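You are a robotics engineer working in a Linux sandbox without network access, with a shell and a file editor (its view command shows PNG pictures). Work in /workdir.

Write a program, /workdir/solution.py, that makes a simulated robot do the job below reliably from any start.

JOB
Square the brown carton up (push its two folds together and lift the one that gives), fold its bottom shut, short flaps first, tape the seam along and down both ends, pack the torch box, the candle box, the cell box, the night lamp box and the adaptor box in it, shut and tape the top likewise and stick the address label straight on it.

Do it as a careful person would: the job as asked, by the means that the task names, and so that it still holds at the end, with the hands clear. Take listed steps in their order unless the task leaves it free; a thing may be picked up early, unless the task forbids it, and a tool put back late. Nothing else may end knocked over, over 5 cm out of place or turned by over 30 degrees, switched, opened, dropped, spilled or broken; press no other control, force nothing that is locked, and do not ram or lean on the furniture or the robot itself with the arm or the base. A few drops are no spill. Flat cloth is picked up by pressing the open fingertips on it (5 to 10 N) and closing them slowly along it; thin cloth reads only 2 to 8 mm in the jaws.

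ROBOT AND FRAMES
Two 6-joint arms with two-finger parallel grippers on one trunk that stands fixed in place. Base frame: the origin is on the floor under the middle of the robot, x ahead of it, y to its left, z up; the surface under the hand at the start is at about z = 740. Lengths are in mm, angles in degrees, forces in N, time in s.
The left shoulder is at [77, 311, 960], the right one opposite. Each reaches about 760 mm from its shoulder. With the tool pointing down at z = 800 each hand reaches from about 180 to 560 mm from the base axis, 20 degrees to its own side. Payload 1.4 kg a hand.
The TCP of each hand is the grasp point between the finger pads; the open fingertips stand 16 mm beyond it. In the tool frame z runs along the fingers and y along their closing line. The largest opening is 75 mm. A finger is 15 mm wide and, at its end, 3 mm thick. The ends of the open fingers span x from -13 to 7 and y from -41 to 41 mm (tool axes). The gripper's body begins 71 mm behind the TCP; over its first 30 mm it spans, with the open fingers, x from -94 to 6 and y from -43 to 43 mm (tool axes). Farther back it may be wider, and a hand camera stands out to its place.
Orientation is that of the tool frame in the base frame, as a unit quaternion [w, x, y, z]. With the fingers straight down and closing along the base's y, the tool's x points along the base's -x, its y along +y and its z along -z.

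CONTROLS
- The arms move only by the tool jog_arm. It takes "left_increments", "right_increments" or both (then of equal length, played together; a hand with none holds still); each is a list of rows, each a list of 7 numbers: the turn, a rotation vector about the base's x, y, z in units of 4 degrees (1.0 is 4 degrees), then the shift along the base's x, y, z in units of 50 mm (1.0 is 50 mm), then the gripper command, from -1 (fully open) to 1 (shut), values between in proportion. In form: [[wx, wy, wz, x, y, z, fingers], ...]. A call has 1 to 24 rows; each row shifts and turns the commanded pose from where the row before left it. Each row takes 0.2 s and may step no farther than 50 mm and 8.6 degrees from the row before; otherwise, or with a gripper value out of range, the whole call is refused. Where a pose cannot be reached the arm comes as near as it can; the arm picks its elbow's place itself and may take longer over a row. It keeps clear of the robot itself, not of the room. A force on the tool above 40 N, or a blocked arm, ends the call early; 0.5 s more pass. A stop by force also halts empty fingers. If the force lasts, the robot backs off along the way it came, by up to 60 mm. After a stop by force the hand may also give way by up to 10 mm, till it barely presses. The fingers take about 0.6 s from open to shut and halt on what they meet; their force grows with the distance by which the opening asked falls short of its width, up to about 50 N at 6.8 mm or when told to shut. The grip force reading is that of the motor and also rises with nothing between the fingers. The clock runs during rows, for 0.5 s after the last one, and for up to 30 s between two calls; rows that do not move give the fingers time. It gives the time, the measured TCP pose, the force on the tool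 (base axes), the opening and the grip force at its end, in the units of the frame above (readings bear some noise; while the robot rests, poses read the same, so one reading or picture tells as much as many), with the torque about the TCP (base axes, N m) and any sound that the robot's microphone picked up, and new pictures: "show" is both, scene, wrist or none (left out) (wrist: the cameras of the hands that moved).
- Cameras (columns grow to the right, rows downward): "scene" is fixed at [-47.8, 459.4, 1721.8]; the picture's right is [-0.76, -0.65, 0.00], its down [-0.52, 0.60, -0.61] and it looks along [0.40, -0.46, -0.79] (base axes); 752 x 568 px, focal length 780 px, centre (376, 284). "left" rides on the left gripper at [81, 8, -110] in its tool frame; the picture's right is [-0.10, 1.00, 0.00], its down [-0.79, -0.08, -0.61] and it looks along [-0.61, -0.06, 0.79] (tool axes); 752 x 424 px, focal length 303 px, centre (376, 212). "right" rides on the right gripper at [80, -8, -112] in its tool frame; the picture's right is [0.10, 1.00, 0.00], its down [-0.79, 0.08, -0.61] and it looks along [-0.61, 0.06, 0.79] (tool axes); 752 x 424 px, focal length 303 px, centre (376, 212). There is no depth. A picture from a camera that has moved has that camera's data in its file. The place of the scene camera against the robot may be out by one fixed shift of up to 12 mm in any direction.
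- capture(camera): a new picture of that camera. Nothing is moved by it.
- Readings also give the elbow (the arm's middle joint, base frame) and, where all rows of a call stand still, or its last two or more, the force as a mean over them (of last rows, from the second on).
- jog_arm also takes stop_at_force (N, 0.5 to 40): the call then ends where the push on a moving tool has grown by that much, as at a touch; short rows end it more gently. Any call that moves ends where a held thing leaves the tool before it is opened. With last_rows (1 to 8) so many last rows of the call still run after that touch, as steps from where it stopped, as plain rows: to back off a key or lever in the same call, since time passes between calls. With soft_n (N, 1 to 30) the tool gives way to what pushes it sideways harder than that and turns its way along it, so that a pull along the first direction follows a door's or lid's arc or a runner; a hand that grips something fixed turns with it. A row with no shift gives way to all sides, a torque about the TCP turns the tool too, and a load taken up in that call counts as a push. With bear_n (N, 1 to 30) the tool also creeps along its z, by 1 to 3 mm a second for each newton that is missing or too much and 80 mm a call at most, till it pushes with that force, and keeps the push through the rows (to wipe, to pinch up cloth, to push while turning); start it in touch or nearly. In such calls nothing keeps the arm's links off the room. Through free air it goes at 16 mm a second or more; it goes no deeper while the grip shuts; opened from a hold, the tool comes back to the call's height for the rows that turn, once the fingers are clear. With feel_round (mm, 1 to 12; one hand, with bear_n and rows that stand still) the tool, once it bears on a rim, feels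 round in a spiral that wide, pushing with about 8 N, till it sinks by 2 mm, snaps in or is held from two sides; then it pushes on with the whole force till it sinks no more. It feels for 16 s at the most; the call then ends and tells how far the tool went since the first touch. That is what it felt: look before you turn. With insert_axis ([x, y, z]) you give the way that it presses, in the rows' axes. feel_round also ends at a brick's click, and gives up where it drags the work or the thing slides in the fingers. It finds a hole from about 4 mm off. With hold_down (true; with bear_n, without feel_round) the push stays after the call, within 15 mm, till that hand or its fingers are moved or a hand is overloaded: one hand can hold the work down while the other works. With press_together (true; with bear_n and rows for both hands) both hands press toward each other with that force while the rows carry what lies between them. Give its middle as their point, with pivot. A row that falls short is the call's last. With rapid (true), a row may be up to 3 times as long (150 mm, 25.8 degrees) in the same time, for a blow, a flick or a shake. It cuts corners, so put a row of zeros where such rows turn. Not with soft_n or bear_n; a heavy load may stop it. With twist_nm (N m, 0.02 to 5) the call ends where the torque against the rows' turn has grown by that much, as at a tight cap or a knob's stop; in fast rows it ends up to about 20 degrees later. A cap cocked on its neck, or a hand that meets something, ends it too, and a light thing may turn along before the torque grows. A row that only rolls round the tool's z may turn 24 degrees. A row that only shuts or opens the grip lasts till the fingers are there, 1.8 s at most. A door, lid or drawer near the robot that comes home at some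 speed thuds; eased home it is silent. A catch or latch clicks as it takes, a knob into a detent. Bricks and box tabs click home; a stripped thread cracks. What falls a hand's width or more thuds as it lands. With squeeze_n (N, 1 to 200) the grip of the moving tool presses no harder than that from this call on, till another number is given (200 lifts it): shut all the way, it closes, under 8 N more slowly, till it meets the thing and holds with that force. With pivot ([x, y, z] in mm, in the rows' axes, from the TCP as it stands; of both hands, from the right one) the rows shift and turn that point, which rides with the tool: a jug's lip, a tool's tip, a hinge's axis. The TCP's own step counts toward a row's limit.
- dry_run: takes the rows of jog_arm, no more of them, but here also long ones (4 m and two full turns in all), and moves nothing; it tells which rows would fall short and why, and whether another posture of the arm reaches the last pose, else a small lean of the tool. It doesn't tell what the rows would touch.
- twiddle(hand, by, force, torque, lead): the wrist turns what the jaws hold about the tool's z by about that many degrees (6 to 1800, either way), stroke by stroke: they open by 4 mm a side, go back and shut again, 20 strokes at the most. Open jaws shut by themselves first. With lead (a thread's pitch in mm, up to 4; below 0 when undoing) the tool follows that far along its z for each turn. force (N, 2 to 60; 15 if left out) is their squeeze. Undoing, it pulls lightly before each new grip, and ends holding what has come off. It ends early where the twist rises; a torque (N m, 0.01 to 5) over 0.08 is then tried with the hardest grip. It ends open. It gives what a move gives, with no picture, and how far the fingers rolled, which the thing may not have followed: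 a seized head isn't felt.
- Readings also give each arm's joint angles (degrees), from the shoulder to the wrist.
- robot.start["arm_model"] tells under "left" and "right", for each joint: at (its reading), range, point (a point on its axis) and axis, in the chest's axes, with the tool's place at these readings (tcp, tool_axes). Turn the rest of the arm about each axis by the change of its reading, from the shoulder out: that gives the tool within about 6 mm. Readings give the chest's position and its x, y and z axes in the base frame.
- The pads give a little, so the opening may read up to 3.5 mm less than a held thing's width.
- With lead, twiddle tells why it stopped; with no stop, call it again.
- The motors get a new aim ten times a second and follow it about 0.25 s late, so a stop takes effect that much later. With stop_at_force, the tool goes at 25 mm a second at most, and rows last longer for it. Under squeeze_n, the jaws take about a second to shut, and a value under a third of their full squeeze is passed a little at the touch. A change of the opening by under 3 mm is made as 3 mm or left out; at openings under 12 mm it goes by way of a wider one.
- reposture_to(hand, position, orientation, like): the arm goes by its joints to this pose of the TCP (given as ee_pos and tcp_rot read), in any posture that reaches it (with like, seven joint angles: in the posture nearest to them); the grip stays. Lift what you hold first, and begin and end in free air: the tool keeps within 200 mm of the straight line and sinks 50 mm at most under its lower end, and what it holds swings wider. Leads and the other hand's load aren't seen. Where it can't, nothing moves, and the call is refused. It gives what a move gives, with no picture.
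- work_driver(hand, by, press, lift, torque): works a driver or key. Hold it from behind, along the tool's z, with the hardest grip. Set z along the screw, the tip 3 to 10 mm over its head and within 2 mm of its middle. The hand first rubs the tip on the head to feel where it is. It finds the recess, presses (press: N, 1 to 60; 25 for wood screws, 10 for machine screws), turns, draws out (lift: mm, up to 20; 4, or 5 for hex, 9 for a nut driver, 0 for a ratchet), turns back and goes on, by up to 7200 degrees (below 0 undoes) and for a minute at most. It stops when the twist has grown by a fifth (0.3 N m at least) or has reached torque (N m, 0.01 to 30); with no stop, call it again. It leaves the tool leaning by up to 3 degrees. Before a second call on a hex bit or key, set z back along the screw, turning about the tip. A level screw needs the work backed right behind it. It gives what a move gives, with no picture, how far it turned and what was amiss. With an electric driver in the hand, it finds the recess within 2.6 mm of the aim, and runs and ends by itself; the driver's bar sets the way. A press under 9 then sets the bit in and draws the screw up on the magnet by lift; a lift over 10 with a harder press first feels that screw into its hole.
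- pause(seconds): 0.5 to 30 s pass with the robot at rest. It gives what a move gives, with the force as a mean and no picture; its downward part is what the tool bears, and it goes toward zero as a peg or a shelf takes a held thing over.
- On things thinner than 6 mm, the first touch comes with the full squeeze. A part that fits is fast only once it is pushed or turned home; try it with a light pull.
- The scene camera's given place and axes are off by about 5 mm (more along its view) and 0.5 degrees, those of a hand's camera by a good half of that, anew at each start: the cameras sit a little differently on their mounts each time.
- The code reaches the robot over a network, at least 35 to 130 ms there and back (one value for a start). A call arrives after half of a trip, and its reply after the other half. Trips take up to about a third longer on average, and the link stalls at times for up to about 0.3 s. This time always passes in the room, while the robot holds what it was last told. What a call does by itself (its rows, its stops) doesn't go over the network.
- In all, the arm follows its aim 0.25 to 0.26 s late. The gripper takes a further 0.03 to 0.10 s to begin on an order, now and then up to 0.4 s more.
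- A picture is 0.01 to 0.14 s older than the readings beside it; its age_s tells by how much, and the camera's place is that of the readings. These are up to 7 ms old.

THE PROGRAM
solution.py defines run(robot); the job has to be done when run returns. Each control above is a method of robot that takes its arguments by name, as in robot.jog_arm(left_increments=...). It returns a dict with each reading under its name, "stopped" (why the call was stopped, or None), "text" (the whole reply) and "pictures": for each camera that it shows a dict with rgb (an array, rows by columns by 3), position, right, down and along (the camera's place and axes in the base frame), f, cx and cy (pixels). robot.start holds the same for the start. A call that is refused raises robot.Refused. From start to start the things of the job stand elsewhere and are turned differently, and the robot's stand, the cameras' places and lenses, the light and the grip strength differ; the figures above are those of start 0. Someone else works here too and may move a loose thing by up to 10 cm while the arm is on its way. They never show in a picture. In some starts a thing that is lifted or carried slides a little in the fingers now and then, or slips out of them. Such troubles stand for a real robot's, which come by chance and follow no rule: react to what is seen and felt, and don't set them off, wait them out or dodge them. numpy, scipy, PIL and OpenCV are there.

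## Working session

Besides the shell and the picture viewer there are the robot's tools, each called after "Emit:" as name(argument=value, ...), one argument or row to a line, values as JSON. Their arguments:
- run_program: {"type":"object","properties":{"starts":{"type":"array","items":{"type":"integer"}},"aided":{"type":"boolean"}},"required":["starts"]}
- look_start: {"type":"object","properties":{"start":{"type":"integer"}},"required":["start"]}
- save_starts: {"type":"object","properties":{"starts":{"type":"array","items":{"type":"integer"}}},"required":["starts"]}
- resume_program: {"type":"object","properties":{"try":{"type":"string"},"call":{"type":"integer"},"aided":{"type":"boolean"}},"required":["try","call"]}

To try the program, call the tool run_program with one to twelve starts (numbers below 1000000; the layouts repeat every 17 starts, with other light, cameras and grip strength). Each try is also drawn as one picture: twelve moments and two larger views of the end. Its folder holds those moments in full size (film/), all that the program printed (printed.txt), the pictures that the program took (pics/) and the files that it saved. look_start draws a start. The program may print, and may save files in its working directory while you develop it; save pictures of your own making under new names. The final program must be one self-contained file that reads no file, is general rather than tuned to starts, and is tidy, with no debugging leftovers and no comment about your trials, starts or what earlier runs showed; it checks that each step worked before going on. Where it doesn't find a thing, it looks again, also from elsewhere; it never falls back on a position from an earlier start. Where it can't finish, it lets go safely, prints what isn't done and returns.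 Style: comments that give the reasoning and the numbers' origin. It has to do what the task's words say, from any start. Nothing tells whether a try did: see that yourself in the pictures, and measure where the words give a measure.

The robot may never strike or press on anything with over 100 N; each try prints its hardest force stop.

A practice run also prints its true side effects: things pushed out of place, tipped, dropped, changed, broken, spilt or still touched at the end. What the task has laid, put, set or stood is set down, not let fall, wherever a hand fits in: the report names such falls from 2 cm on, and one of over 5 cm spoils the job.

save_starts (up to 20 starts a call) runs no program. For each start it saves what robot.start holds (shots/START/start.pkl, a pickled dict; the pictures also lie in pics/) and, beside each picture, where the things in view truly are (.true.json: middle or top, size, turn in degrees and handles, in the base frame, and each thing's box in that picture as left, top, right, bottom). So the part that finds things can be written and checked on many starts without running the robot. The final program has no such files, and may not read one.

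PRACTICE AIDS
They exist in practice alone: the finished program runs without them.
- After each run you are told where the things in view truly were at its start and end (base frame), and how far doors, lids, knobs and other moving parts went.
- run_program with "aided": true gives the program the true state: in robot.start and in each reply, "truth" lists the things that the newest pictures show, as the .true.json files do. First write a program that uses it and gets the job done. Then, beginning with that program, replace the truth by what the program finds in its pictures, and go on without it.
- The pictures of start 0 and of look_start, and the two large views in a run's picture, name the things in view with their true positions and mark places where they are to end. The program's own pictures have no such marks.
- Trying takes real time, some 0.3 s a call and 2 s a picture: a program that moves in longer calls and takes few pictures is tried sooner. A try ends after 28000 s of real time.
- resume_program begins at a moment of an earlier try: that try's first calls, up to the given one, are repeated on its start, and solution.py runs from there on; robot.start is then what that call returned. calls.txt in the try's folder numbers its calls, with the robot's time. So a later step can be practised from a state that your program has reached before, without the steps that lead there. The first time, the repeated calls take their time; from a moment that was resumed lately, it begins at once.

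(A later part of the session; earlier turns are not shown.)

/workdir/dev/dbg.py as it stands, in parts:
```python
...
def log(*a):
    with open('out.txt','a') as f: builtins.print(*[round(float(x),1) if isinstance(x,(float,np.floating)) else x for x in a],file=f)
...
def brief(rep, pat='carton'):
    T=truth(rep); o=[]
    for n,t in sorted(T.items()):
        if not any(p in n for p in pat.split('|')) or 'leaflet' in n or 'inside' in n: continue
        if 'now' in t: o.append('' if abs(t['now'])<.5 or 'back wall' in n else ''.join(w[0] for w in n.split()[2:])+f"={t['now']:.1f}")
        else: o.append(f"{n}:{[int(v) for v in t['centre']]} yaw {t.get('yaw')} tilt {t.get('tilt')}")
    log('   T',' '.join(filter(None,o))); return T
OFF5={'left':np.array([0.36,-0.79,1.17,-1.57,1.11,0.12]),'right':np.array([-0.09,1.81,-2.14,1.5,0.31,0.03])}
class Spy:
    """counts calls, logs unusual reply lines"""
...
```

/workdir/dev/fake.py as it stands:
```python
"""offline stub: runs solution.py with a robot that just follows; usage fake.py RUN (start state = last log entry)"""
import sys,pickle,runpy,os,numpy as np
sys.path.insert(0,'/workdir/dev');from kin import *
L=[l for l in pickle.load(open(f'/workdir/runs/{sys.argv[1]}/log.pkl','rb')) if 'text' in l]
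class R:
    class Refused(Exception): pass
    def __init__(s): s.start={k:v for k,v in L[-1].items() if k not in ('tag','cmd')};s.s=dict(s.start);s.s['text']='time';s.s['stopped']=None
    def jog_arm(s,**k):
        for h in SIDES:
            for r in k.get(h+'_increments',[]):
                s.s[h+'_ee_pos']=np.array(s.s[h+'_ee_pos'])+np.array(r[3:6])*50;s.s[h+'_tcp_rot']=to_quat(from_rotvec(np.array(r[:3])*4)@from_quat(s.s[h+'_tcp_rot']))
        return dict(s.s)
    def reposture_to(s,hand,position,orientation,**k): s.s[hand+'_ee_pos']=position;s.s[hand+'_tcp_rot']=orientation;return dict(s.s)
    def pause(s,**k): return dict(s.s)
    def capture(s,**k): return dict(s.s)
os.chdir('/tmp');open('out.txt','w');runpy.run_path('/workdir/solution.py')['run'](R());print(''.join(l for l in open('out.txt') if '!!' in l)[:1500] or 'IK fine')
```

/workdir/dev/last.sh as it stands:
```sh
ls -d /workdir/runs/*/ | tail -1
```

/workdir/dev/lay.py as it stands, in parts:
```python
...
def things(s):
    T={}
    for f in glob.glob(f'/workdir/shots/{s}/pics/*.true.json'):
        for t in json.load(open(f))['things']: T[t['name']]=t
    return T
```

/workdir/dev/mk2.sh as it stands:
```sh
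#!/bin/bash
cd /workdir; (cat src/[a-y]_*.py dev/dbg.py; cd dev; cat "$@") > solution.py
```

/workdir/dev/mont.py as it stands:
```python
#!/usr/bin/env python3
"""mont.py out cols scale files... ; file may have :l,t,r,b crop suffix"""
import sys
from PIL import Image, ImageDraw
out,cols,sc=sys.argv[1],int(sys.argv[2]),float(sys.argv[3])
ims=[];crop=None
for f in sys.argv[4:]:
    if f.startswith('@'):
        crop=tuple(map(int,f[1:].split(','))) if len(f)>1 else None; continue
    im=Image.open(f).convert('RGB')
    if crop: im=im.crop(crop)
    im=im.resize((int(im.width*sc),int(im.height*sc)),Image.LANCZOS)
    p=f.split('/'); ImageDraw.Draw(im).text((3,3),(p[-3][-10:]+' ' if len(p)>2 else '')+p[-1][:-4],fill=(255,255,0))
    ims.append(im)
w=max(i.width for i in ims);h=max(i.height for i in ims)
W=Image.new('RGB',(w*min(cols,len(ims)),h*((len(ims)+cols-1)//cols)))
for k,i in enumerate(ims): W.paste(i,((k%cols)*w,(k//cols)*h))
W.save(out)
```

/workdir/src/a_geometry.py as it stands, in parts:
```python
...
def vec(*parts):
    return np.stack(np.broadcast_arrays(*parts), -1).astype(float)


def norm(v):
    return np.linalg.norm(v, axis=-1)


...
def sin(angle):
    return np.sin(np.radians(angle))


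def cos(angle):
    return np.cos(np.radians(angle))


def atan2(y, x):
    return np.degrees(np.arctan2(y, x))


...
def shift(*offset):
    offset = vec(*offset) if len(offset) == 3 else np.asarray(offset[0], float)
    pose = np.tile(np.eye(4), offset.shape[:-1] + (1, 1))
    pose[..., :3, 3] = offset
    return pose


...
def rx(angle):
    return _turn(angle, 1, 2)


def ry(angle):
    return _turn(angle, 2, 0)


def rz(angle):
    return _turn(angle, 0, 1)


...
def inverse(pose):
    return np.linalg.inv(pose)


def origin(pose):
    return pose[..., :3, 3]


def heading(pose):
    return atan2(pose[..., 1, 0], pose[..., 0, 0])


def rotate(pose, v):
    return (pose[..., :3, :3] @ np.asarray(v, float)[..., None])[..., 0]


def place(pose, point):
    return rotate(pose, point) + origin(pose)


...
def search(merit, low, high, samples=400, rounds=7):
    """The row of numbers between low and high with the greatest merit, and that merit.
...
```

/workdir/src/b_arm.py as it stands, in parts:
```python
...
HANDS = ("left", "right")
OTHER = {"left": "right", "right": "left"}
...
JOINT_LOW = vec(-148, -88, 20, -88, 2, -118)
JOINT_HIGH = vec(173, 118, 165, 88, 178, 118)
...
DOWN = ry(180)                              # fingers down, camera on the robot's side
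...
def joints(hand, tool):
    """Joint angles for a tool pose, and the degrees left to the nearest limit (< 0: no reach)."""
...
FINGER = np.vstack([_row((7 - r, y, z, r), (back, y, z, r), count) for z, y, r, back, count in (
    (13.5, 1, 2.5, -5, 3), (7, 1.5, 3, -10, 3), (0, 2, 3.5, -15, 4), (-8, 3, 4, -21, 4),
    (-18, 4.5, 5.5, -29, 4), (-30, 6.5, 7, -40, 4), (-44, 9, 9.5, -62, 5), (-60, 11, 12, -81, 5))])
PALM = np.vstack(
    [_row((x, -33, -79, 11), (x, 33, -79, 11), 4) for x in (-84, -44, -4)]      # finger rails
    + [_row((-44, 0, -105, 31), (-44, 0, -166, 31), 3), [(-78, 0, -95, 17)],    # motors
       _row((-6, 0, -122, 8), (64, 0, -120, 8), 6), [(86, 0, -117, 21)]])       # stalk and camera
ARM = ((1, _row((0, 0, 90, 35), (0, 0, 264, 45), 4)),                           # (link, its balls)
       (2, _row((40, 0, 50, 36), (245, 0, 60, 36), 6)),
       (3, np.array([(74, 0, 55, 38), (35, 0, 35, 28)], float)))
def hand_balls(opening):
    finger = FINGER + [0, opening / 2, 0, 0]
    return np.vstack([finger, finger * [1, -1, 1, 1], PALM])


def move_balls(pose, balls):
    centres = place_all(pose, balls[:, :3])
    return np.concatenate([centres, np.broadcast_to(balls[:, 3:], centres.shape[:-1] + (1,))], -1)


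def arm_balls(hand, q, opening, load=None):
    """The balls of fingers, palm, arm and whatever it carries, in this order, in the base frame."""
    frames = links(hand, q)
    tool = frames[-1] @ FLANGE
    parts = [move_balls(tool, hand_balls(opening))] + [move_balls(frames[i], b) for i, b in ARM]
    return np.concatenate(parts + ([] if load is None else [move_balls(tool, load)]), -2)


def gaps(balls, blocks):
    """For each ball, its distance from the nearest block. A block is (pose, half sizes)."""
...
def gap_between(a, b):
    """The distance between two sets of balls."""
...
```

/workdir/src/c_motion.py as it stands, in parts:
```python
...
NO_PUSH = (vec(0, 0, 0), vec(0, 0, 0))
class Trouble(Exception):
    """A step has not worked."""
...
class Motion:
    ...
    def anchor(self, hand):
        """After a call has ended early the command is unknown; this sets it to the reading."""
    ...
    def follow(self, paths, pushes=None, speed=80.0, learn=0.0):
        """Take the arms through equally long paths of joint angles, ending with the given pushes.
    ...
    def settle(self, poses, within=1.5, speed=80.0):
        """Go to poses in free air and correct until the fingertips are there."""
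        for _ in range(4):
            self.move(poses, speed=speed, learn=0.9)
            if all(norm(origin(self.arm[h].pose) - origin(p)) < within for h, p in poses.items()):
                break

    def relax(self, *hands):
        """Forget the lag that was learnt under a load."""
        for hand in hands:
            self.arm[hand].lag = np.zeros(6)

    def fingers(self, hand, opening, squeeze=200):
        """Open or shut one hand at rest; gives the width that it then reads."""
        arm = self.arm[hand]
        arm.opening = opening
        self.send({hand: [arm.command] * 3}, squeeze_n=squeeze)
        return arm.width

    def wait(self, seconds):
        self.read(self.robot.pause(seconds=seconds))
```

```bash
cd /workdir && cat > src/d_things.py <<'E'
# ---------------------------------------------------------------------------------------------
# The things of the job, each made of blocks. Their sizes are those of the real things.
# ---------------------------------------------------------------------------------------------

TABLE = 740.0
LENGTH, WIDTH, DEPTH, FLAP, CARD = 220.0, 150.0, 102.0, 75.0, 3.5   # from crease to crease
FAR, LEFT, NEAR, RIGHT = range(4)       # the carton's sides, counted round its z from its +x
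UPPER, LOWER = range(2)
BOXES = {"torch box": (125, 38, 38), "candle box": (130, 46, 30), "cell box": (68, 48, 24),
         "night lamp box": (75, 50, 40), "adaptor box": (66, 50, 40)}

# The tape gun lies on its side. Its origin is the middle of the handle; x runs toward the roller.
GUN_LEVEL = TABLE + 29
HANDLE = vec(128, 22, 36)
ROLL, ROLL_RADIUS = vec(130, 22, 0), 54.0
ROLLER, ROLLER_RADIUS = vec(234, -39, 0), 12.0
GUN_WEIGHT, GUN_BALANCE = 4.0, vec(135, 15, 0)


def block(middle, size):
    return shift(middle), vec(*size) / 2


# The robot's own deck, mast and arm mounts, which it refuses to touch.
BODY = [block((0, 0, 850), (320, 900, 50)), block((0, 0, 1300), (80, 80, 900)),
        block((60, 300, 930), (100, 100, 120)), block((60, -300, 930), (100, 100, 120))]


class Thing:
    """A rigid thing."""

    def __init__(self, pose, parts):
        self.pose, self.parts = pose, parts

    def blocks(self):
        return [(self.pose @ pose, half) for pose, half in self.parts]

    def but(self, **changes):
        other = copy.deepcopy(self)
        vars(other).update(changes)
        return other


def gun_at(pose):
    return Thing(pose, [block((0, 0, 0), HANDLE), block(ROLL, (96, 96, 58)),
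                        block(ROLLER + (-18, 12, 0), (60, 48, 58))])


class Carton(Thing):
    """A tube of four walls with a flap at both ends of each.

    The origin is the tube's middle, z its axis and x the way of the seams. `corner` is the angle
    between the walls; `flaps[level, side]` is 0 in line with the wall and 90 when shut."""

    def __init__(self, pose, corner=90.0):
        self.pose, self.corner, self.flaps = pose, corner, np.zeros((2, 4))

    def wall(self, side):
        """The frame on the middle of a wall's inner face, with x pointing outward."""
        half_turn = self.pose @ rz(180 * (side // 2))
        if side in (FAR, NEAR):
            return half_turn @ shift(LENGTH / 2, 0, 0) @ rz(self.corner - 90)
        return half_turn @ shift(vec(cos(self.corner), sin(self.corner), 0) * WIDTH / 2) @ rz(90)

    def flap(self, side, level=UPPER, angle=None):
        """The frame on a flap's crease, with z running up the flap."""
        angle = self.flaps[level, side] if angle is None else angle
        crease = DEPTH / 2 - (4 if side in (FAR, NEAR) else 0)    # short flaps lie under long ones
        return self.wall(side) @ rx(180 * level) @ shift(0, 0, crease) @ ry(-angle)

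    def panel(self, side, level=None):
        """The block of a wall or, given a level, of a flap."""
        span = WIDTH if side in (FAR, NEAR) else LENGTH
        if level is None:
            return self.wall(side) @ shift(CARD / 2, 0, 0), vec(CARD, span, DEPTH) / 2
        span -= 2 * CARD if side in (FAR, NEAR) else 0
        return self.flap(side, level) @ shift(CARD / 2, 0, FLAP / 2), vec(CARD, span, FLAP) / 2

    def blocks(self, without=()):
        return [self.panel(side, level) for side in range(4) for level in (None, UPPER, LOWER)
                if (side, level) not in without]

    def folded(self, sides, angle):
        other = self.but()
        other.flaps[UPPER, list(sides)] = angle
        return other


def fill(blocks, spacing):
    """Balls spread through the blocks, about `spacing` apart."""
    balls = []
    for pose, half in blocks:
        radius = np.clip(half.min(), 5, spacing / 2)
        inner = np.maximum(half - 0.7 * radius, 0) * (half > radius)
        grid = np.meshgrid(*[np.linspace(-i, i, int(np.ceil(2 * i / spacing)) + 1) for i in inner])
        balls.append(move_balls(pose, vec(*grid, radius).reshape(-1, 4)))
    return np.vstack(balls)


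E
sed -i '1i import copy\n' src/a_geometry.py
cat > src/e_plan.py <<'E'
# ---------------------------------------------------------------------------------------------
# Planning. A step fixes where the fingertips go; how the hand leans and rolls there is searched
# for. Every near miss adds to a risk, which reaches 1 where something would touch.
# ---------------------------------------------------------------------------------------------

FINGER_COUNT = 2 * len(FINGER)
HAND_COUNT = FINGER_COUNT + len(PALM)
UPPER_ARM = slice(HAND_COUNT, HAND_COUNT + len(ARM[0][1]))
ARM_COUNT = HAND_COUNT + sum(len(balls) for _, balls in ARM)


def nearness(gap, scale):
    return np.exp(np.minimum(-np.asarray(gap, float) / scale, 200))


def sparse(balls):
    """Fewer balls for the fingers, enough to keep two arms apart."""
    return np.concatenate([balls[..., :FINGER_COUNT:3, :], balls[..., FINGER_COUNT:, :]], -2)


class Planner(Motion):
    """Motion that keeps clear of the things on the table."""

    def __init__(self, robot):
        super().__init__(robot)
        self.things = {}

    def blocks(self, *without):
        return [b for name, thing in self.things.items() if name not in without for b in thing.blocks()]

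    def balls(self, hand):
        arm = self.arm[hand]
        return arm_balls(hand, arm.q, arm.width, arm.load)

    def arm_risk(self, balls, blocks, touched=()):
        """The risk for one arm among blocks. Only the fingers may meet those that are `touched`."""
        low, high = (f(balls[..., :3].reshape(-1, 3), 0) for f in (np.min, np.max))
        near = [b for b in blocks if b[0].ndim > 2
                or norm(origin(b[0]) - np.clip(origin(b[0]), low, high)) < norm(b[1]) + 70]
        gap, body = gaps(balls, near), gaps(balls[..., FINGER_COUNT:, :], BODY)
        body[..., UPPER_ARM.start - FINGER_COUNT:UPPER_ARM.stop - FINGER_COUNT] = 100
        gap[..., FINGER_COUNT:] = np.minimum(gap[..., FINGER_COUNT:], body)
        rest = balls[..., FINGER_COUNT:ARM_COUNT, :]
        rest = np.minimum(gaps(rest, touched), rest[..., 2] - rest[..., 3] - TABLE)
        gap[..., FINGER_COUNT:ARM_COUNT] = np.minimum(gap[..., FINGER_COUNT:ARM_COUNT], rest)
        # The scales grow with the error in where each part truly is.
        parts = np.split(gap, [FINGER_COUNT, HAND_COUNT, ARM_COUNT], -1)
        return sum(nearness(p.min(-1), scale) for p, scale in zip(parts, (2, 4, 7, 5)) if p.size)

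    def risk(self, tools, opening, blocks, touched=(), load=None, alone=False):
        """The risk with the hands at these poses. A hand that isn't named stays, unless `alone`."""
        total, balls = 0, {}
        for hand, tool in tools.items():
            q, spare = joints(hand, tool)
            balls[hand] = arm_balls(hand, q, opening[hand] if isinstance(opening, dict) else opening,
                                    (load or {}).get(hand))
            total = total + nearness(spare - 3, 3) + self.arm_risk(balls[hand], blocks, touched)
        if not alone:
            pair = [sparse(balls[h] if h in balls else self.balls(h)) for h in HANDS]
            total = total + nearness(gap_between(*pair), 5)
        return total

    @staticmethod
    def choose(risk, low, high, what, samples=300, rounds=7):
        row, merit = search(lambda rows: -np.log(risk(rows) + 1e-6), low, high, samples, rounds)
        log("  plan", what, row, "risk %.2f" % np.exp(-merit))
        if merit < -np.log(4):
            raise Trouble("no room to " + what)
        return row

    def travel(self, hand, goal, speed=240.0, opening=None):
        """Go to a pose through free air: straight in the joints, or bulging round what is between."""
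        arm, blocks = self.arm[hand], self.blocks()
        arm.opening = arm.opening if opening is None else opening
        start, end, other = arm.q, joints(hand, goal)[0], sparse(self.balls(OTHER[hand]))
        share = np.linspace(0, 1, int(np.clip(np.abs(end - start).max() / 5, 6, 16)) + 1)[:, None]
        share = (1 - np.cos(np.pi * share)) / 2

        def way(bulge):
            return start + (end - start) * share + np.sqrt(np.sin(np.pi * share)) * bulge[..., None, :]

        def risks(bulge):
            q = way(bulge)
            balls = arm_balls(hand, q, max(arm.width, arm.opening), arm.load)
            return (self.arm_risk(balls + (0, 0, 0, 6), blocks)
                    + nearness((balls[..., 2] - balls[..., 3]).min(-1) - TABLE, 5)
                    + nearness(gap_between(sparse(balls), other) - 10, 5)
                    + nearness(np.minimum(q - JOINT_LOW, JOINT_HIGH - q).min(-1) - 2, 1))

        straight = risks(np.zeros(6))
        # Close to an end the way can't be much clearer than that end is.
        bearable = 0.15 + 1.5 * (straight[0] * (share[:, 0] < 0.1) + straight[-1] * (share[:, 0] > 0.9))
        bulge = np.zeros(6)
        if (straight > bearable).any():
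            most = vec(35, 45, 45, 60, 45, 60)
            bulge = self.choose(lambda b: 0.15 * (risks(b) / bearable)[:, 1:-1].max(-1)
                                + 0.2 * ((b / most) ** 2).sum(-1), -most, most, "move the arm", 100, 5)
        self.relax(hand)
        if not self.follow({hand: way(bulge)[1:]}, speed=speed, learn=0.7):
            raise Trouble("the arm was stopped on its way")


E
cat > dev/t0.py <<'E'
class X(Planner):
    def __init__(s,robot):
        super().__init__(Spy(robot))
        for h in HANDS:
            s.arm[h].offset=OFF5[h];s.anchor(h)
            if robot.start[h+'_finger_force']>3 and s.arm[h].width<70: s.arm[h].opening=0
        for n,p in zip(BOXES,((402,399,-8),(284,288,93),(648,256,-21),(490,240,-4),(606,55,-100))):
            s.things[n]=Thing(shift(p[0],p[1],TABLE+BOXES[n][2]/2)@rz(p[2]),[block((0,0,0),BOXES[n])])
        s.things['feeder']=Thing(shift(630,-210,815),[block((35,0,-38),(120,96,74)),block((0,0,0),(114,76,1))])
        s.things['gun']=gun_at(shift(346,-372,769)@rz(2))
    def move(s,poses,*a,**k):
        for h,p in poses.items():
            q,m=joints(h,np.reshape(p,(-1,4,4)))
            if m.min()<1: log('!! IK',s.robot.n,h,q[m.argmin()],m.min())
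        return super().move(poses,*a,**k)
    def go(s,speed=200,**p): s.move(p,speed=speed)
    def shot(s,*cams,pat='carton'):
        for c in cams: r=s.robot.capture(camera=c)
        return brief(r,pat)
    def see(s):
        T=s.shot('scene');c=s.things['carton']
        if 'brown carton' in T:
            t=T['brown carton'];c.pose=shift(t['centre'])@rz(t['yaw']+180)@shift(0,-76.75,0)
    def fold(s,sides,angles,radii,hold,v=True):
        c=s.things['carton'];others=s.blocks('carton')
        def tool(side,row,t,r,out=0):
            f=c.flap(side,angle=t);R=c.wall(side)@ry(row[...,0])@rx(row[...,1])@rz(row[...,2])@DOWN
            return touching(R,place(f,(CARD+out,0,r)),-f[:3,0])
        def risk(rows):
            tot=0
            for t,r,out in [(angles[0],radii[0],20)]+[(t,r,0) for t,r in zip(angles,radii)][:1:-3]:
                k=c.folded(sides.values(),t);T=[(sd,UPPER) for sd in sides.values()]
                tot=tot+s.risk({h:tool(sd,rows[:,3*i:3*i+3],t,r,out)[0] for i,(h,sd) in enumerate(sides.items())},0,others+k.blocks(T),[k.panel(*p) for p in T])
            return tot
        row=s.choose(risk,[15,-40,-180]*2,[50,40,180]*2,'fold',1200,12);rows={h:row[3*i:3*i+3] for i,h in enumerate(sides)}
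        at=lambda t,r,out=0:{h:tool(sd,rows[h],t,r,out)[0] for h,sd in sides.items()}
        for h,p in at(angles[0],radii[0],25).items(): s.travel(h,p,opening=0)
        s.settle(at(angles[0],radii[0],3),2.5)
        F={h:4. for h in sides}
        for t,r in zip(angles,radii):
            P={}
            for h,sd in sides.items():
                f=c.flap(sd,angle=t);P[h]=(rotate(f,(-F[h],0,-np.interp(t,(20,50),(2,0)))),tool(sd,rows[h],t,r)[1])
            s.move(at(t,r),P,speed=60);o=[]
            for h,sd in sides.items():
                e=place(inverse(c.flap(sd,angle=t))@s.arm[h].pose,P[h][1])-(CARD,0,r);F[h]=np.clip(F[h]+.3*e[0],2,10);o+=[h[0],e,F[h]]
            if v: log(t,*o)
        s.move(at(t,r),{h:(rotate(c.flap(sd,angle=t),(-F[h],0,0)),P[h][1]) for h,sd in sides.items()});s.shot('scene');s.wait(hold)
        s.move({h:[at(a,r)[h] for a in (t-20,t*.6)]+[shift(0,0,50)@at(t*.5,r)[h]] for h in sides},speed=100)
        c.flaps[UPPER,list(sides.values())]=.6*t
def touching(R,point,way,opening=0):
    R=R.copy();R[...,:3,3]=0
    b=hand_balls(opening)[[0,2,5,32,34,37]];n=rotate(inverse(R),way)
    reach=n@b[:,:3].T+b[:,3];w=np.exp(reach-reach.max(-1,keepdims=True));w/=w.sum(-1,keepdims=True)
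    at=w@b[:,:3]+(w@b[:,3])[...,None]*n
    return shift(point)@R@shift(-at),at
def tip(P,at=(0,0,16)): return P@shift(-vec(*at))
up=lambda z:shift(0,0,z)
GRASP=shift(30,0,-2)@ry(-30)@DOWN@rz(180)
def gunat(C,s,z,phi,b=0): return C@shift(s,b,z)@ry(phi)@rx(90)@shift(-ROLLER)@GRASP
def gstep(x,C,s,z,phi,F=(0,0),gain=1):
    x.move({'right':gunat(C,s,z,phi)},{'right':(rotate(C,(F[0],0,F[1])),place(inverse(GRASP),ROLLER))},learn=gain,speed=60)
    a=x.arm['right'];G=inverse(C)@a.pose@inverse(GRASP)
    log(x.robot.n,(round(s),round(z),phi),'roller',place(G,ROLLER),'phi %.0f'%atan2(-G[2,0],G[0,0]),'ax',np.degrees(G[[0,2],2]),'F',rotate(inverse(C),a.force),a.width)
def holdgun(x,g):
    R=x.arm['right'];R.weight=(vec(0,0,4),place(inverse(g),GUN_BALANCE));R.load=fill(gun_at(inverse(g)).blocks(),60);x.things.pop('gun',0)
E
cat > dev/e20.py <<'E'
def run(robot):
    x = X(robot);L,R=x.arm['left'],x.arm['right']
    c=x.things['carton']=Carton(shift(445,22,866)@rz(-25)@shift(0,-76.75,0));c.flaps[UPPER,[0,2]]=90
    x.fold({'left':LEFT,'right':RIGHT},(4,12,25,40,55,70,82,89),(64,64,63,60,56,54,52,52),8);x.see()
    x.travel('left',shift(400,250,1020)@ry(-40)@DOWN,opening=75)
    H=x.things['gun'].pose;g=shift(45,0,-2)@DOWN
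    x.travel('right',up(60)@H@g,opening=75);x.settle({'right':H@g});log(x.fingers('right',0));holdgun(x,g)
    B=x.blocks();P=lambda r:shift(r[...,0],r[...,1],GUN_LEVEL)@rz(r[...,2])
    H2=P(x.choose(lambda r:x.risk({'right':P(r)@g},75,B,load={'right':R.load})+x.risk({'right':P(r)@GRASP},75,B)+nearness(place(P(r),(150,0,0))[...,1]+470,10)+nearness(place(P(r),(200,0,0))[...,0]-290,10),(320,-480,-130),(450,-250,110),'park'))
    x.go(right=up(40)@H@g);x.travel('right',up(40)@H2@g);x.settle({'right':up(15)@H2@g});x.go(40,right=H2@g);R.weight=NO_PUSH;R.load=None;x.relax('right');x.go(40,right=H2@g);H2=R.pose@inverse(g);log(origin(H2),heading(H2));H2=shift(*origin(H2)[:2],GUN_LEVEL)@rz(heading(H2));x.fingers('right',75);x.go(right=up(70)@H2@g)
    x.things['gun']=gun_at(H2);x.shot('right',pat='gun')
    x.travel('right',up(60)@H2@GRASP);x.settle({'right':H2@GRASP});log(x.fingers('right',0));x.shot('right','scene',pat='gun|carton')
E
dev/mk2.sh t0.py e20.py; time python dev/fake.py 023_start5; grep plan /tmp/out.txt
```

```text
IK fine
  plan fold [ 20.7 -31.1 -84.6  39.   -5.1 101.1] risk 0.00
  plan move the arm [-5.  -1.  -4.8 -2.4 -4.9 -7.2] risk 0.01
  plan move the arm [-8.6 -0.7 -6.1 -4.2 -6.5 -3.2] risk 0.02
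  plan park [ 337.  -455.3   59.4] risk 0.00
real	0m2.300s
user	0m2.086s
sys	0m0.227s
```

Emit:
resume_program(
  try="024_start5",
  call=86,
  aided=true,
)

```text
start 5: the program ran to its end; ended at 224 s after 42 calls; force stops 0; side effects: parcel gun is still touched; picture: runs/026_start5/film.png
truly, at the start (base frame, mm): brown carton middle [410.0, 35.0, 742.0], turned -90.0 degrees; torch box middle [402.0, 399.0, 759.0], turned -8.0 degrees; brown carton inside top [365.0, 35.0, 818.0], turned -90.0 degrees; candle box middle [284.0, 288.0, 755.0], turned 93.0 degrees; cell box middle [648.0, 256.0, 752.0], turned -21.0 degrees; night lamp box middle [490.0, 240.0, 760.0], turned -4.0 degrees; adaptor box middle [606.0, 55.0, 760.0], turned -100.0 degrees; address label middle [630.0, -210.0, 815.0], turned -90.0 degrees; brown carton back bottom flap middle [321.0, -115.0, 751.0], turned to 0.0 degrees (shut 90.0, open 0.0); brown carton front bottom flap middle [321.0, 35.0, 742.0], turned to 0.0 degrees (shut 90.0, open 0.0); brown carton left bottom flap middle [325.0, 70.0, 748.0], turned to 0.0 degrees (shut 90.0, open 0.0); brown carton back wall middle [410.0, -115.0, 751.0], turned to 178.0 degrees (shut 90.0, open 0.0); brown carton left wall middle [410.0, 70.0, 748.0], turned to 2.0 degrees (shut 90.0, open 0.0); brown carton back top flap middle [499.0, -115.0, 751.0], turned to 0.0 degrees (shut 90.0, open 0.0); brown carton front top flap middle [499.0, 35.0, 742.0], turned to 0.0 degrees (shut 90.0, open 0.0); brown carton left top flap middle [495.0, 70.0, 748.0], turned to 0.0 degrees (shut 90.0, open 0.0)
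truly, at the end (base frame, mm): brown carton middle [444.0, 22.0, 866.0], turned 155.0 degrees; torch box middle [402.0, 399.0, 759.0], turned -8.0 degrees; brown carton inside top [413.0, -48.0, 911.0], turned 155.0 degrees; candle box middle [284.0, 288.0, 755.0], turned 93.0 degrees; cell box middle [648.0, 256.0, 752.0], turned -21.0 degrees; night lamp box middle [490.0, 240.0, 760.0], turned -4.0 degrees; adaptor box middle [606.0, 55.0, 760.0], turned -100.0 degrees; address label middle [630.0, -210.0, 815.0], turned -90.0 degrees; red tape gun middle [374.0, -351.0, 769.0], turned 60.0 degrees; brown carton front bottom flap middle [432.0, -6.0, 940.0], turned to 52.8 degrees (shut 90.0, open 0.0); brown carton right bottom flap middle [343.0, -18.0, 910.0], turned to 94.6 degrees (shut 90.0, open 0.0); brown carton back top flap middle [376.0, -116.0, 778.0], turned to -0.2 degrees (shut 90.0, open 0.0); brown carton right wall middle [309.0, -1.0, 866.0], turned to 88.1 degrees (shut 90.0, open 0.0); brown carton back wall middle [376.0, -116.0, 866.0], turned to 91.9 degrees (shut 90.0, open 0.0); brown carton front top flap middle [444.0, 21.0, 778.0], turned to 1.6 degrees (shut 90.0, open 0.0); brown carton back bottom flap middle [388.0, -89.0, 942.0], turned to 50.1 degrees (shut 90.0, open 0.0)
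truly, parts that move: brown carton back bottom flap turns from 90 (shut) to 0 (open) degrees: 0 at the start, 0 to 86 on the way, 50.1 at the end; brown carton front bottom flap turns from 90 (shut) to 0 (open) degrees: 0 at the start, -0.6 to 90.3 on the way, 52.8 at the end; brown carton left bottom flap turns from 90 (shut) to 0 (open) degrees: 0 at the start, 0 to 90 on the way, 88.6 at the end; brown carton back wall turns from 90 (shut) to 0 (open) degrees: 178 at the start, 91.6 to 178 on the way, 91.9 at the end; brown carton left wall turns from 90 (shut) to 0 (open) degrees: 2 at the start, 2 to 88.4 on the way, 88.1 at the end; brown carton back top flap turns from 90 (shut) to 0 (open) degrees: 0 at the start, -0.7 to 1.4 on the way, -0.2 at the end; brown carton front top flap turns from 90 (shut) to 0 (open) degrees: 0 at the start, 0 to 1.6 on the way, 1.6 at the end; brown carton left top flap turns from 90 (shut) to 0 (open) degrees: 0 at the start, 0 to 0 on the way, -0 at the end
```

```bash
cd /workdir && R=$(dev/last.sh); cut -c1-200 $R/out.txt; tail -1 $R/calls.txt | cut -c1-100; python dev/mont.py /tmp/m.png 2 0.6 $(ls $R/pics/*.png | tail -2)
```

```text
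  plan fold [ 20.7 -31.1 -84.6  39.   -5.1 101.1] risk 0.00
  plan move the arm [-5.7 -1.4  1.2 -2.6  0.9  7.6] risk 0.01
4 l [-5.1  3.5 -5.3] 2.5 r [-1.2  2.1 -1.8] 3.7
12 l [ 2.5  3.2 -6.5] 3.2 r [ 3.1  3.5 -6.7] 4.6
25 l [11.   3.4 -9. ] 6.5 r [  7.7   2.6 -12.8] 6.9
40 l [ 1.4  3.8 -7.3] 7.0 r [  3.7   1.6 -14.8] 8.0
55 l [-3.9  3.6 -5.4] 5.8 r [ -1.6   0.8 -11. ] 7.5
70 l [-2.   3.5 -5. ] 5.2 r [ -3.8  -0.3 -10. ] 6.4
82 l [-1.4  3.5 -4.4] 4.8 r [-2.6 -1.  -8.8] 5.6
89 l [-2.5  3.3 -4.8] 4.0 r [-2.5 -1.4 -8.7] 4.9
   T brown carton:[444, 23, 866] yaw 155.0 tilt 90 bbf=85.7 btf=-0.7 fbf=90.1 lbf=89.8 lw=88.4 rbf=94.6 rw=88.4
   T brown carton:[444, 22, 866] yaw 155.0 tilt 90 bbf=50.1 fbf=52.8 ftf=1.6 lbf=88.6 lw=88.1 rbf=94.6 rw=88.1
21.8
  plan park [ 339.8 -451.2   60.2] risk 0.00
[ 339.7 -450.2  770.1] 60.3
   T red tape gun:[372, -351, 769] yaw 59.0 tilt 0
21.8
   T brown carton:[444, 22, 866] yaw 155.0 tilt 90 bbf=50.1 fbf=52.8 ftf=1.6 rbf=94.6 rw=88.1 red tape gun:[374, -351, 769] yaw 60.0 tilt 0
128 224.0 s capture
```

View /tmp/m.png

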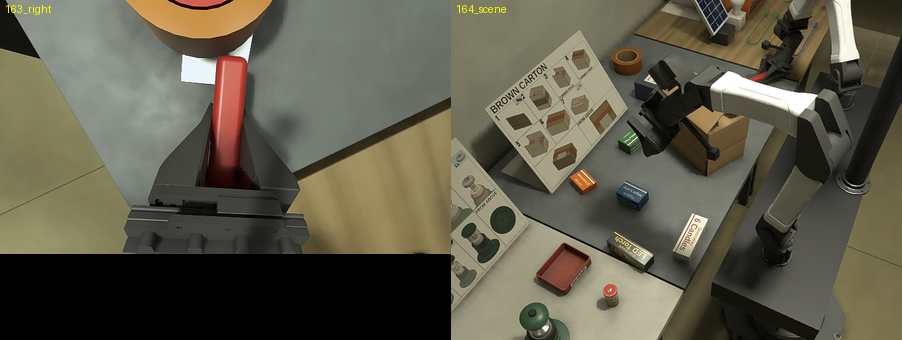

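```bash
cd /workdir
cat >> dev/t0.py <<'E'
def hold_down(x,C,s0,s1,guns,heights):
    c=x.things['carton'].folded((LEFT,RIGHT),90);O=x.blocks('carton');at=vec(7,0,16)
    P=lambda r,z=0:tip(C@shift(r[...,0],0,z)@rz(r[...,1])@ry(-r[...,2])@DOWN,at)
    row=x.choose(lambda r:sum(x.risk({'left':P(r),'right':g},{'left':75,'right':22},O,c.blocks(),{'right':x.arm['right'].load}) for g in guns)+.02*(r[:,2]/40)**2,(s0,-50,10),(s1,50,50),'hold')
    x.travel('left',P(row,heights[0][0]+15),opening=75);x.settle({'left':P(row,heights[0][0])},2.5)
    for z,F in heights[1:]:
        x.move({'left':P(row,z)},{'left':(vec(0,0,-F),at)});log('hold',z,place(inverse(C)@x.arm['left'].pose,at),x.arm['left'].force)
    return lambda z:P(row,z)
def view(h,target,dist,az,el):
    R=rz(az)@ry(el-71.7)@DOWN;d=rotate(rz(az)@ry(el),(1,0,0))
    return shift(target-d*dist)@R@shift(-81,0,110)
def peek(x,target,az0,az1,pat='carton|tape',dist=270,h='left'):
    B=x.blocks();V=lambda r:view(h,target,dist,r[...,0],r[...,1])
    x.travel(h,V(x.choose(lambda r:x.risk({h:V(r)},75,B)+.01*(r[:,1]/40)**2,(az0,20),(az1,70),'peek')),opening=75);x.shot(h,pat=pat)
E
cat > dev/e21.py <<'E'
def run(robot):
    x = X(robot);L,R=x.arm['left'],x.arm['right'];R.opening=0
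    c=x.things['carton']=Carton(shift(444,22,866)@rz(-25)@shift(0,-76.75,0));c.flaps[UPPER]=90,51,90,51
    C=c.pose@up(54.5);holdgun(x,GRASP);x.go(right=up(60)@R.pose)
    x.travel('right',gunat(C,165,-20,85),150)
    P=hold_down(x,C,-75,-40,[gunat(C,126,-50,85),gunat(C,30,12,70)],((58,0),(35,5),(18,10),(3,13),(0,14)));x.shot('scene')
    gstep(x,C,150,-50,85);gstep(x,C,135,-50,85)
    gstep(x,C,125.5,-50,85,(-6,0),0);x.wait(1);x.shot('scene',pat='carton|tape')
    gstep(x,C,125.5,-25,85,(-6,1),0);gstep(x,C,125.5,0,85,(-6,1),0);x.shot('scene',pat='carton|tape')
    gstep(x,C,122,8.5,82,(-5,-3),0);gstep(x,C,113,12,78,(-2,-7),0)
    gstep(x,C,85,12,72,(-2,-9),0);gstep(x,C,55,12,70,(-2,-9),0);gstep(x,C,30,12,70,(-2,-9),0);x.shot('scene',pat='carton|tape')
    x.go(left=P(50));c.flaps[UPPER]=90
    peek(x,place(C,(80,0,0)),-100,-60);x.shot('scene')
E
dev/mk2.sh t0.py e21.py; time python dev/fake.py 026_start5; grep plan /tmp/out.txt
```

```text
IK fine
  plan move the arm [ -6.2   2.   -5.8 -15.6  -5.1   1.2] risk 0.03
  plan hold [-75.   -7.3  36.7] risk 0.02
  plan peek [-84.1  20. ] risk 0.00
  plan move the arm [-15.3  -1.7  12.5  20.   -7.7  -8.7] risk 0.09
real	0m1.783s
user	0m1.659s
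sys	0m0.237s
```

Emit:
resume_program(
  try="026_start5",
  call=126,
  aided=true,
)

```text
start 5: the program ran to its end; ended at 261 s after 31 calls; force stops 0; side effects: parcel gun is still touched; picture: runs/027_start5/film.png
truly, at the start (base frame, mm): brown carton middle [410.0, 35.0, 742.0], turned -90.0 degrees; torch box middle [402.0, 399.0, 759.0], turned -8.0 degrees; brown carton inside top [365.0, 35.0, 818.0], turned -90.0 degrees; candle box middle [284.0, 288.0, 755.0], turned 93.0 degrees; cell box middle [648.0, 256.0, 752.0], turned -21.0 degrees; night lamp box middle [490.0, 240.0, 760.0], turned -4.0 degrees; adaptor box middle [606.0, 55.0, 760.0], turned -100.0 degrees; address label middle [630.0, -210.0, 815.0], turned -90.0 degrees; brown carton back bottom flap middle [321.0, -115.0, 751.0], turned to 0.0 degrees (shut 90.0, open 0.0); brown carton front bottom flap middle [321.0, 35.0, 742.0], turned to 0.0 degrees (shut 90.0, open 0.0); brown carton left bottom flap middle [325.0, 70.0, 748.0], turned to 0.0 degrees (shut 90.0, open 0.0); brown carton back wall middle [410.0, -115.0, 751.0], turned to 178.0 degrees (shut 90.0, open 0.0); brown carton left wall middle [410.0, 70.0, 748.0], turned to 2.0 degrees (shut 90.0, open 0.0); brown carton back top flap middle [499.0, -115.0, 751.0], turned to 0.0 degrees (shut 90.0, open 0.0); brown carton front top flap middle [499.0, 35.0, 742.0], turned to 0.0 degrees (shut 90.0, open 0.0); brown carton left top flap middle [495.0, 70.0, 748.0], turned to 0.0 degrees (shut 90.0, open 0.0)
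truly, at the end (base frame, mm): brown carton middle [444.0, 23.0, 866.0], turned 155.0 degrees; torch box middle [402.0, 399.0, 759.0], turned -8.0 degrees; brown carton inside top [412.0, -47.0, 911.0], turned 155.0 degrees; candle box middle [284.0, 288.0, 755.0], turned 93.0 degrees; cell box middle [648.0, 256.0, 752.0], turned -21.0 degrees; night lamp box middle [490.0, 240.0, 760.0], turned -4.0 degrees; adaptor box middle [606.0, 55.0, 760.0], turned -100.0 degrees; address label middle [630.0, -210.0, 815.0], turned -90.0 degrees; red tape gun middle [435.0, -55.0, 1081.0], turned -16.0 degrees; brown carton front bottom flap middle [428.0, -12.0, 917.0], turned to 89.9 degrees (shut 90.0, open 0.0); brown carton right bottom flap middle [342.0, -15.0, 910.0], turned to 94.6 degrees (shut 90.0, open 0.0); brown carton back bottom flap middle [390.0, -79.0, 917.0], turned to 90.5 degrees (shut 90.0, open 0.0); brown carton left wall middle [510.0, -93.0, 866.0], turned to 88.0 degrees (shut 90.0, open 0.0); brown carton right wall middle [308.0, 2.0, 866.0], turned to 88.0 degrees (shut 90.0, open 0.0); brown carton front top flap middle [444.0, 22.0, 778.0], turned to 0.6 degrees (shut 90.0, open 0.0); brown carton back wall middle [374.0, -114.0, 866.0], turned to 92.0 degrees (shut 90.0, open 0.0)
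truly, parts that move: brown carton back bottom flap turns from 90 (shut) to 0 (open) degrees: 0 at the start, 0 to 90.5 on the way, 90.5 at the end; brown carton front bottom flap turns from 90 (shut) to 0 (open) degrees: 0 at the start, -0.6 to 90.3 on the way, 89.9 at the end; brown carton left bottom flap turns from 90 (shut) to 0 (open) degrees: 0 at the start, 0 to 91.4 on the way, 91.4 at the end; brown carton back wall turns from 90 (shut) to 0 (open) degrees: 178 at the start, 91.6 to 178 on the way, 92 at the end; brown carton left wall turns from 90 (shut) to 0 (open) degrees: 2 at the start, 2 to 88.4 on the way, 88 at the end; brown carton back top flap turns from 90 (shut) to 0 (open) degrees: 0 at the start, -0.7 to 1.4 on the way, -0.2 at the end; brown carton front top flap turns from 90 (shut) to 0 (open) degrees: 0 at the start, 0 to 1.6 on the way, 0.6 at the end; brown carton left top flap turns from 90 (shut) to 0 (open) degrees: 0 at the start, 0 to 0 on the way, -0 at the end
```

```bash
cd /workdir && R=$(dev/last.sh); cut -c1-200 $R/out.txt; tail -1 $R/calls.txt | cut -c1-100; python dev/mont.py /tmp/m.png 2 0.9 $(ls $R/pics/*.png | tail -2)
```

```text
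  plan move the arm [ -7.8   0.3  -7.3 -14.2  -3.3   2.5] risk 0.03
  plan hold [-75.   -7.3  36.7] risk 0.02
hold 35 [-84.3   3.3  20.6] [0.  1.8 1.3]
hold 18 [-85.2   3.1   8.6] [0.  0.5 5.6]
hold 3 [-85.6   4.7  -4.9] [-1.7  0.2 13.1]
hold 0 [-86.    4.9  -5.1] [-0.2  1.  13.4]
   T brown carton:[445, 23, 866] yaw 155.0 tilt 90 bbf=90.3 fbf=88.6 lbf=90.0 rbf=94.6 rw=88.1
13 (150, -50, 85) roller [150.   -1.5 -53.1] phi 85 ax [-0.1  0.5] F [ 6.2  4.  -0.4] 21.8
14 (135, -50, 85) roller [136.3   0.3 -49.1] phi 85 ax [ 0.1 -0.2] F [ 6.4  4.  -1.2] 21.8
  >> 15 heard: rip
15 (126, -50, 85) roller [114.4   1.4 -50.7] phi 87 ax [ 0.2 -0.3] F [ 9.3  1.9 -2. ] 21.8
   T brown carton:[445, 23, 866] yaw 155.0 tilt 90 bbf=90.3 fbf=88.8 lbf=90.0 rbf=94.6 rw=88.0 red tape gun:[560, -114, 1012] yaw -2.0 tilt 92
  >> 18 heard: rip
18 (126, -25, 85) roller [113.8  -0.1 -21.4] phi 86 ax [ 0.1 -0.3] F [ 0.8 -3.6 -7.1] 21.8
  >> 19 heard: rip
19 (126, 0, 85) roller [71.2  3.  13.8] phi 92 ax [ 1.7 -1.1] F [ 1.3 -0.  -1.2] 21.8
   T brown carton:[445, 23, 866] yaw 155.0 tilt 90 bbf=90.3 fbf=89.4 lbf=90.0 rbf=94.6 rw=88.0 red tape gun:[522, -94, 1070] yaw 116.0 tilt 93
  >> 21 heard: snap, rip
21 (122, 8, 82) roller [25.3 -0.7 14.2] phi 95 ax [ 3.2 -0.5] F [2.8 0.9 3.1] 21.8
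  >> 22 heard: rip
22 (113, 12, 78) roller [44.8  1.3 12. ] phi 87 ax [ 2.5 -0.4] F [ 1.1 -0.2  7.6] 21.8
23 (85, 12, 72) roller [40.8  2.2 11.5] phi 78 ax [ 1.5 -1. ] F [1.4 1.  9.9] 21.8
24 (55, 12, 70) roller [36.5  3.3 11.7] phi 72 ax [ 0.5 -0.8] F [2.9 0.  7.2] 21.8
  >> 25 heard: rip
25 (30, 12, 70) roller [19.8  3.3 12. ] phi 71 ax [ 1.2 -0.7] F [2.5 1.3 6.9] 21.8
   T brown carton:[444, 23, 866] yaw 155.0 tilt 90 bbf=90.5 fbf=89.9 lbf=91.4 rbf=94.6 rw=88.0 red tape gun:[435, -55, 1081] yaw -16.0 tilt 93
  >> 27 left hand out of reach, approached as far as the arm can: row 2 (row 2: the arm would meet the other arm; short by 8.0 mm and 1.0 degrees)
ENDED None ['left hand out of reach, approached as far as the arm can: row 2 (row 2: the arm would meet the other arm; short by 8.0 mm and 1.0 degrees)']
  plan peek [-87.1  20. ] risk 0.00
  plan move the arm [  6.4 -19.9   9.8  26.2  -9.2  -1.7] risk 0.10
   T brown carton:[444, 23, 866] yaw 155.0 tilt 90 bbf=90.5 fbf=89.9 ftf=0.6 lbf=91.4 lw=88.0 rbf=94.6 rw=88.0 red tape gun:[435, -55, 1081] yaw -16.0 tilt 93
   T brown carton:[444, 23, 866] yaw 155.0 tilt 90 bbf=90.5 fbf=89.9 ftf=0.6 lbf=91.4 lw=88.0 rbf=94.6 rw=88.0
156 261.3 s capture
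```

View /tmp/m.png

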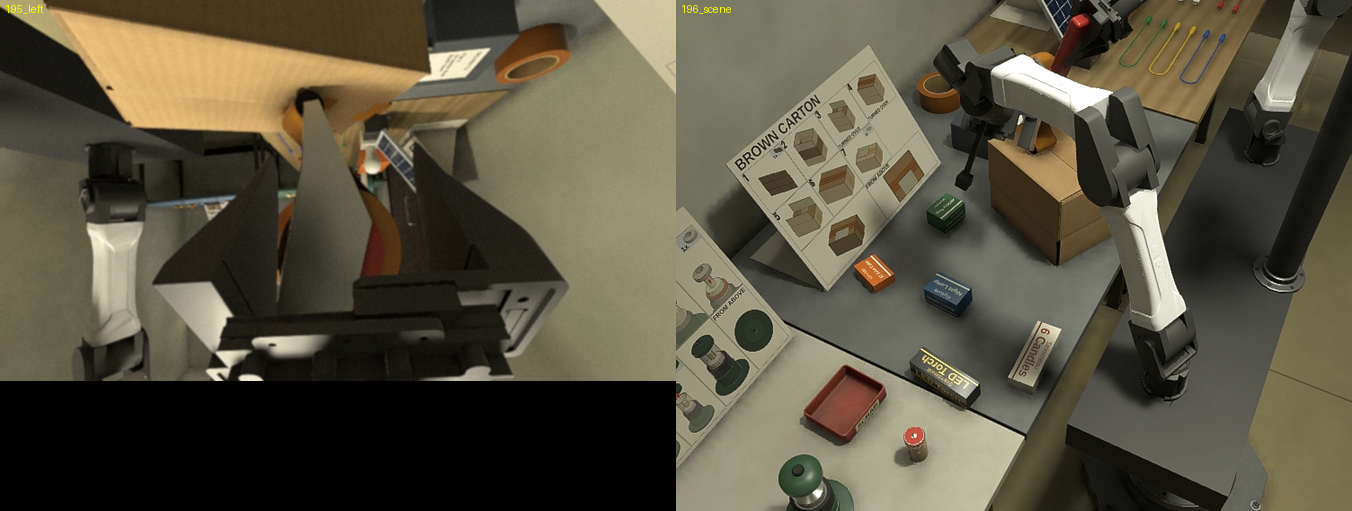

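```bash
cd /workdir && R=$(dev/last.sh); python dev/mont.py /tmp/m.png 2 3 @270,20,510,180 $R/pics/195_left.png @320,100,480,260 $R/pics/196_scene.png; ls $R/film
```

```text
00_163s.png
01_172s.png
02_181s.png
03_202s.png
04_213s.png
05_225s.png
06_236s.png
07_242s.png
08_248s.png
09_256s.png
10_261s.png
11_261s.png
```

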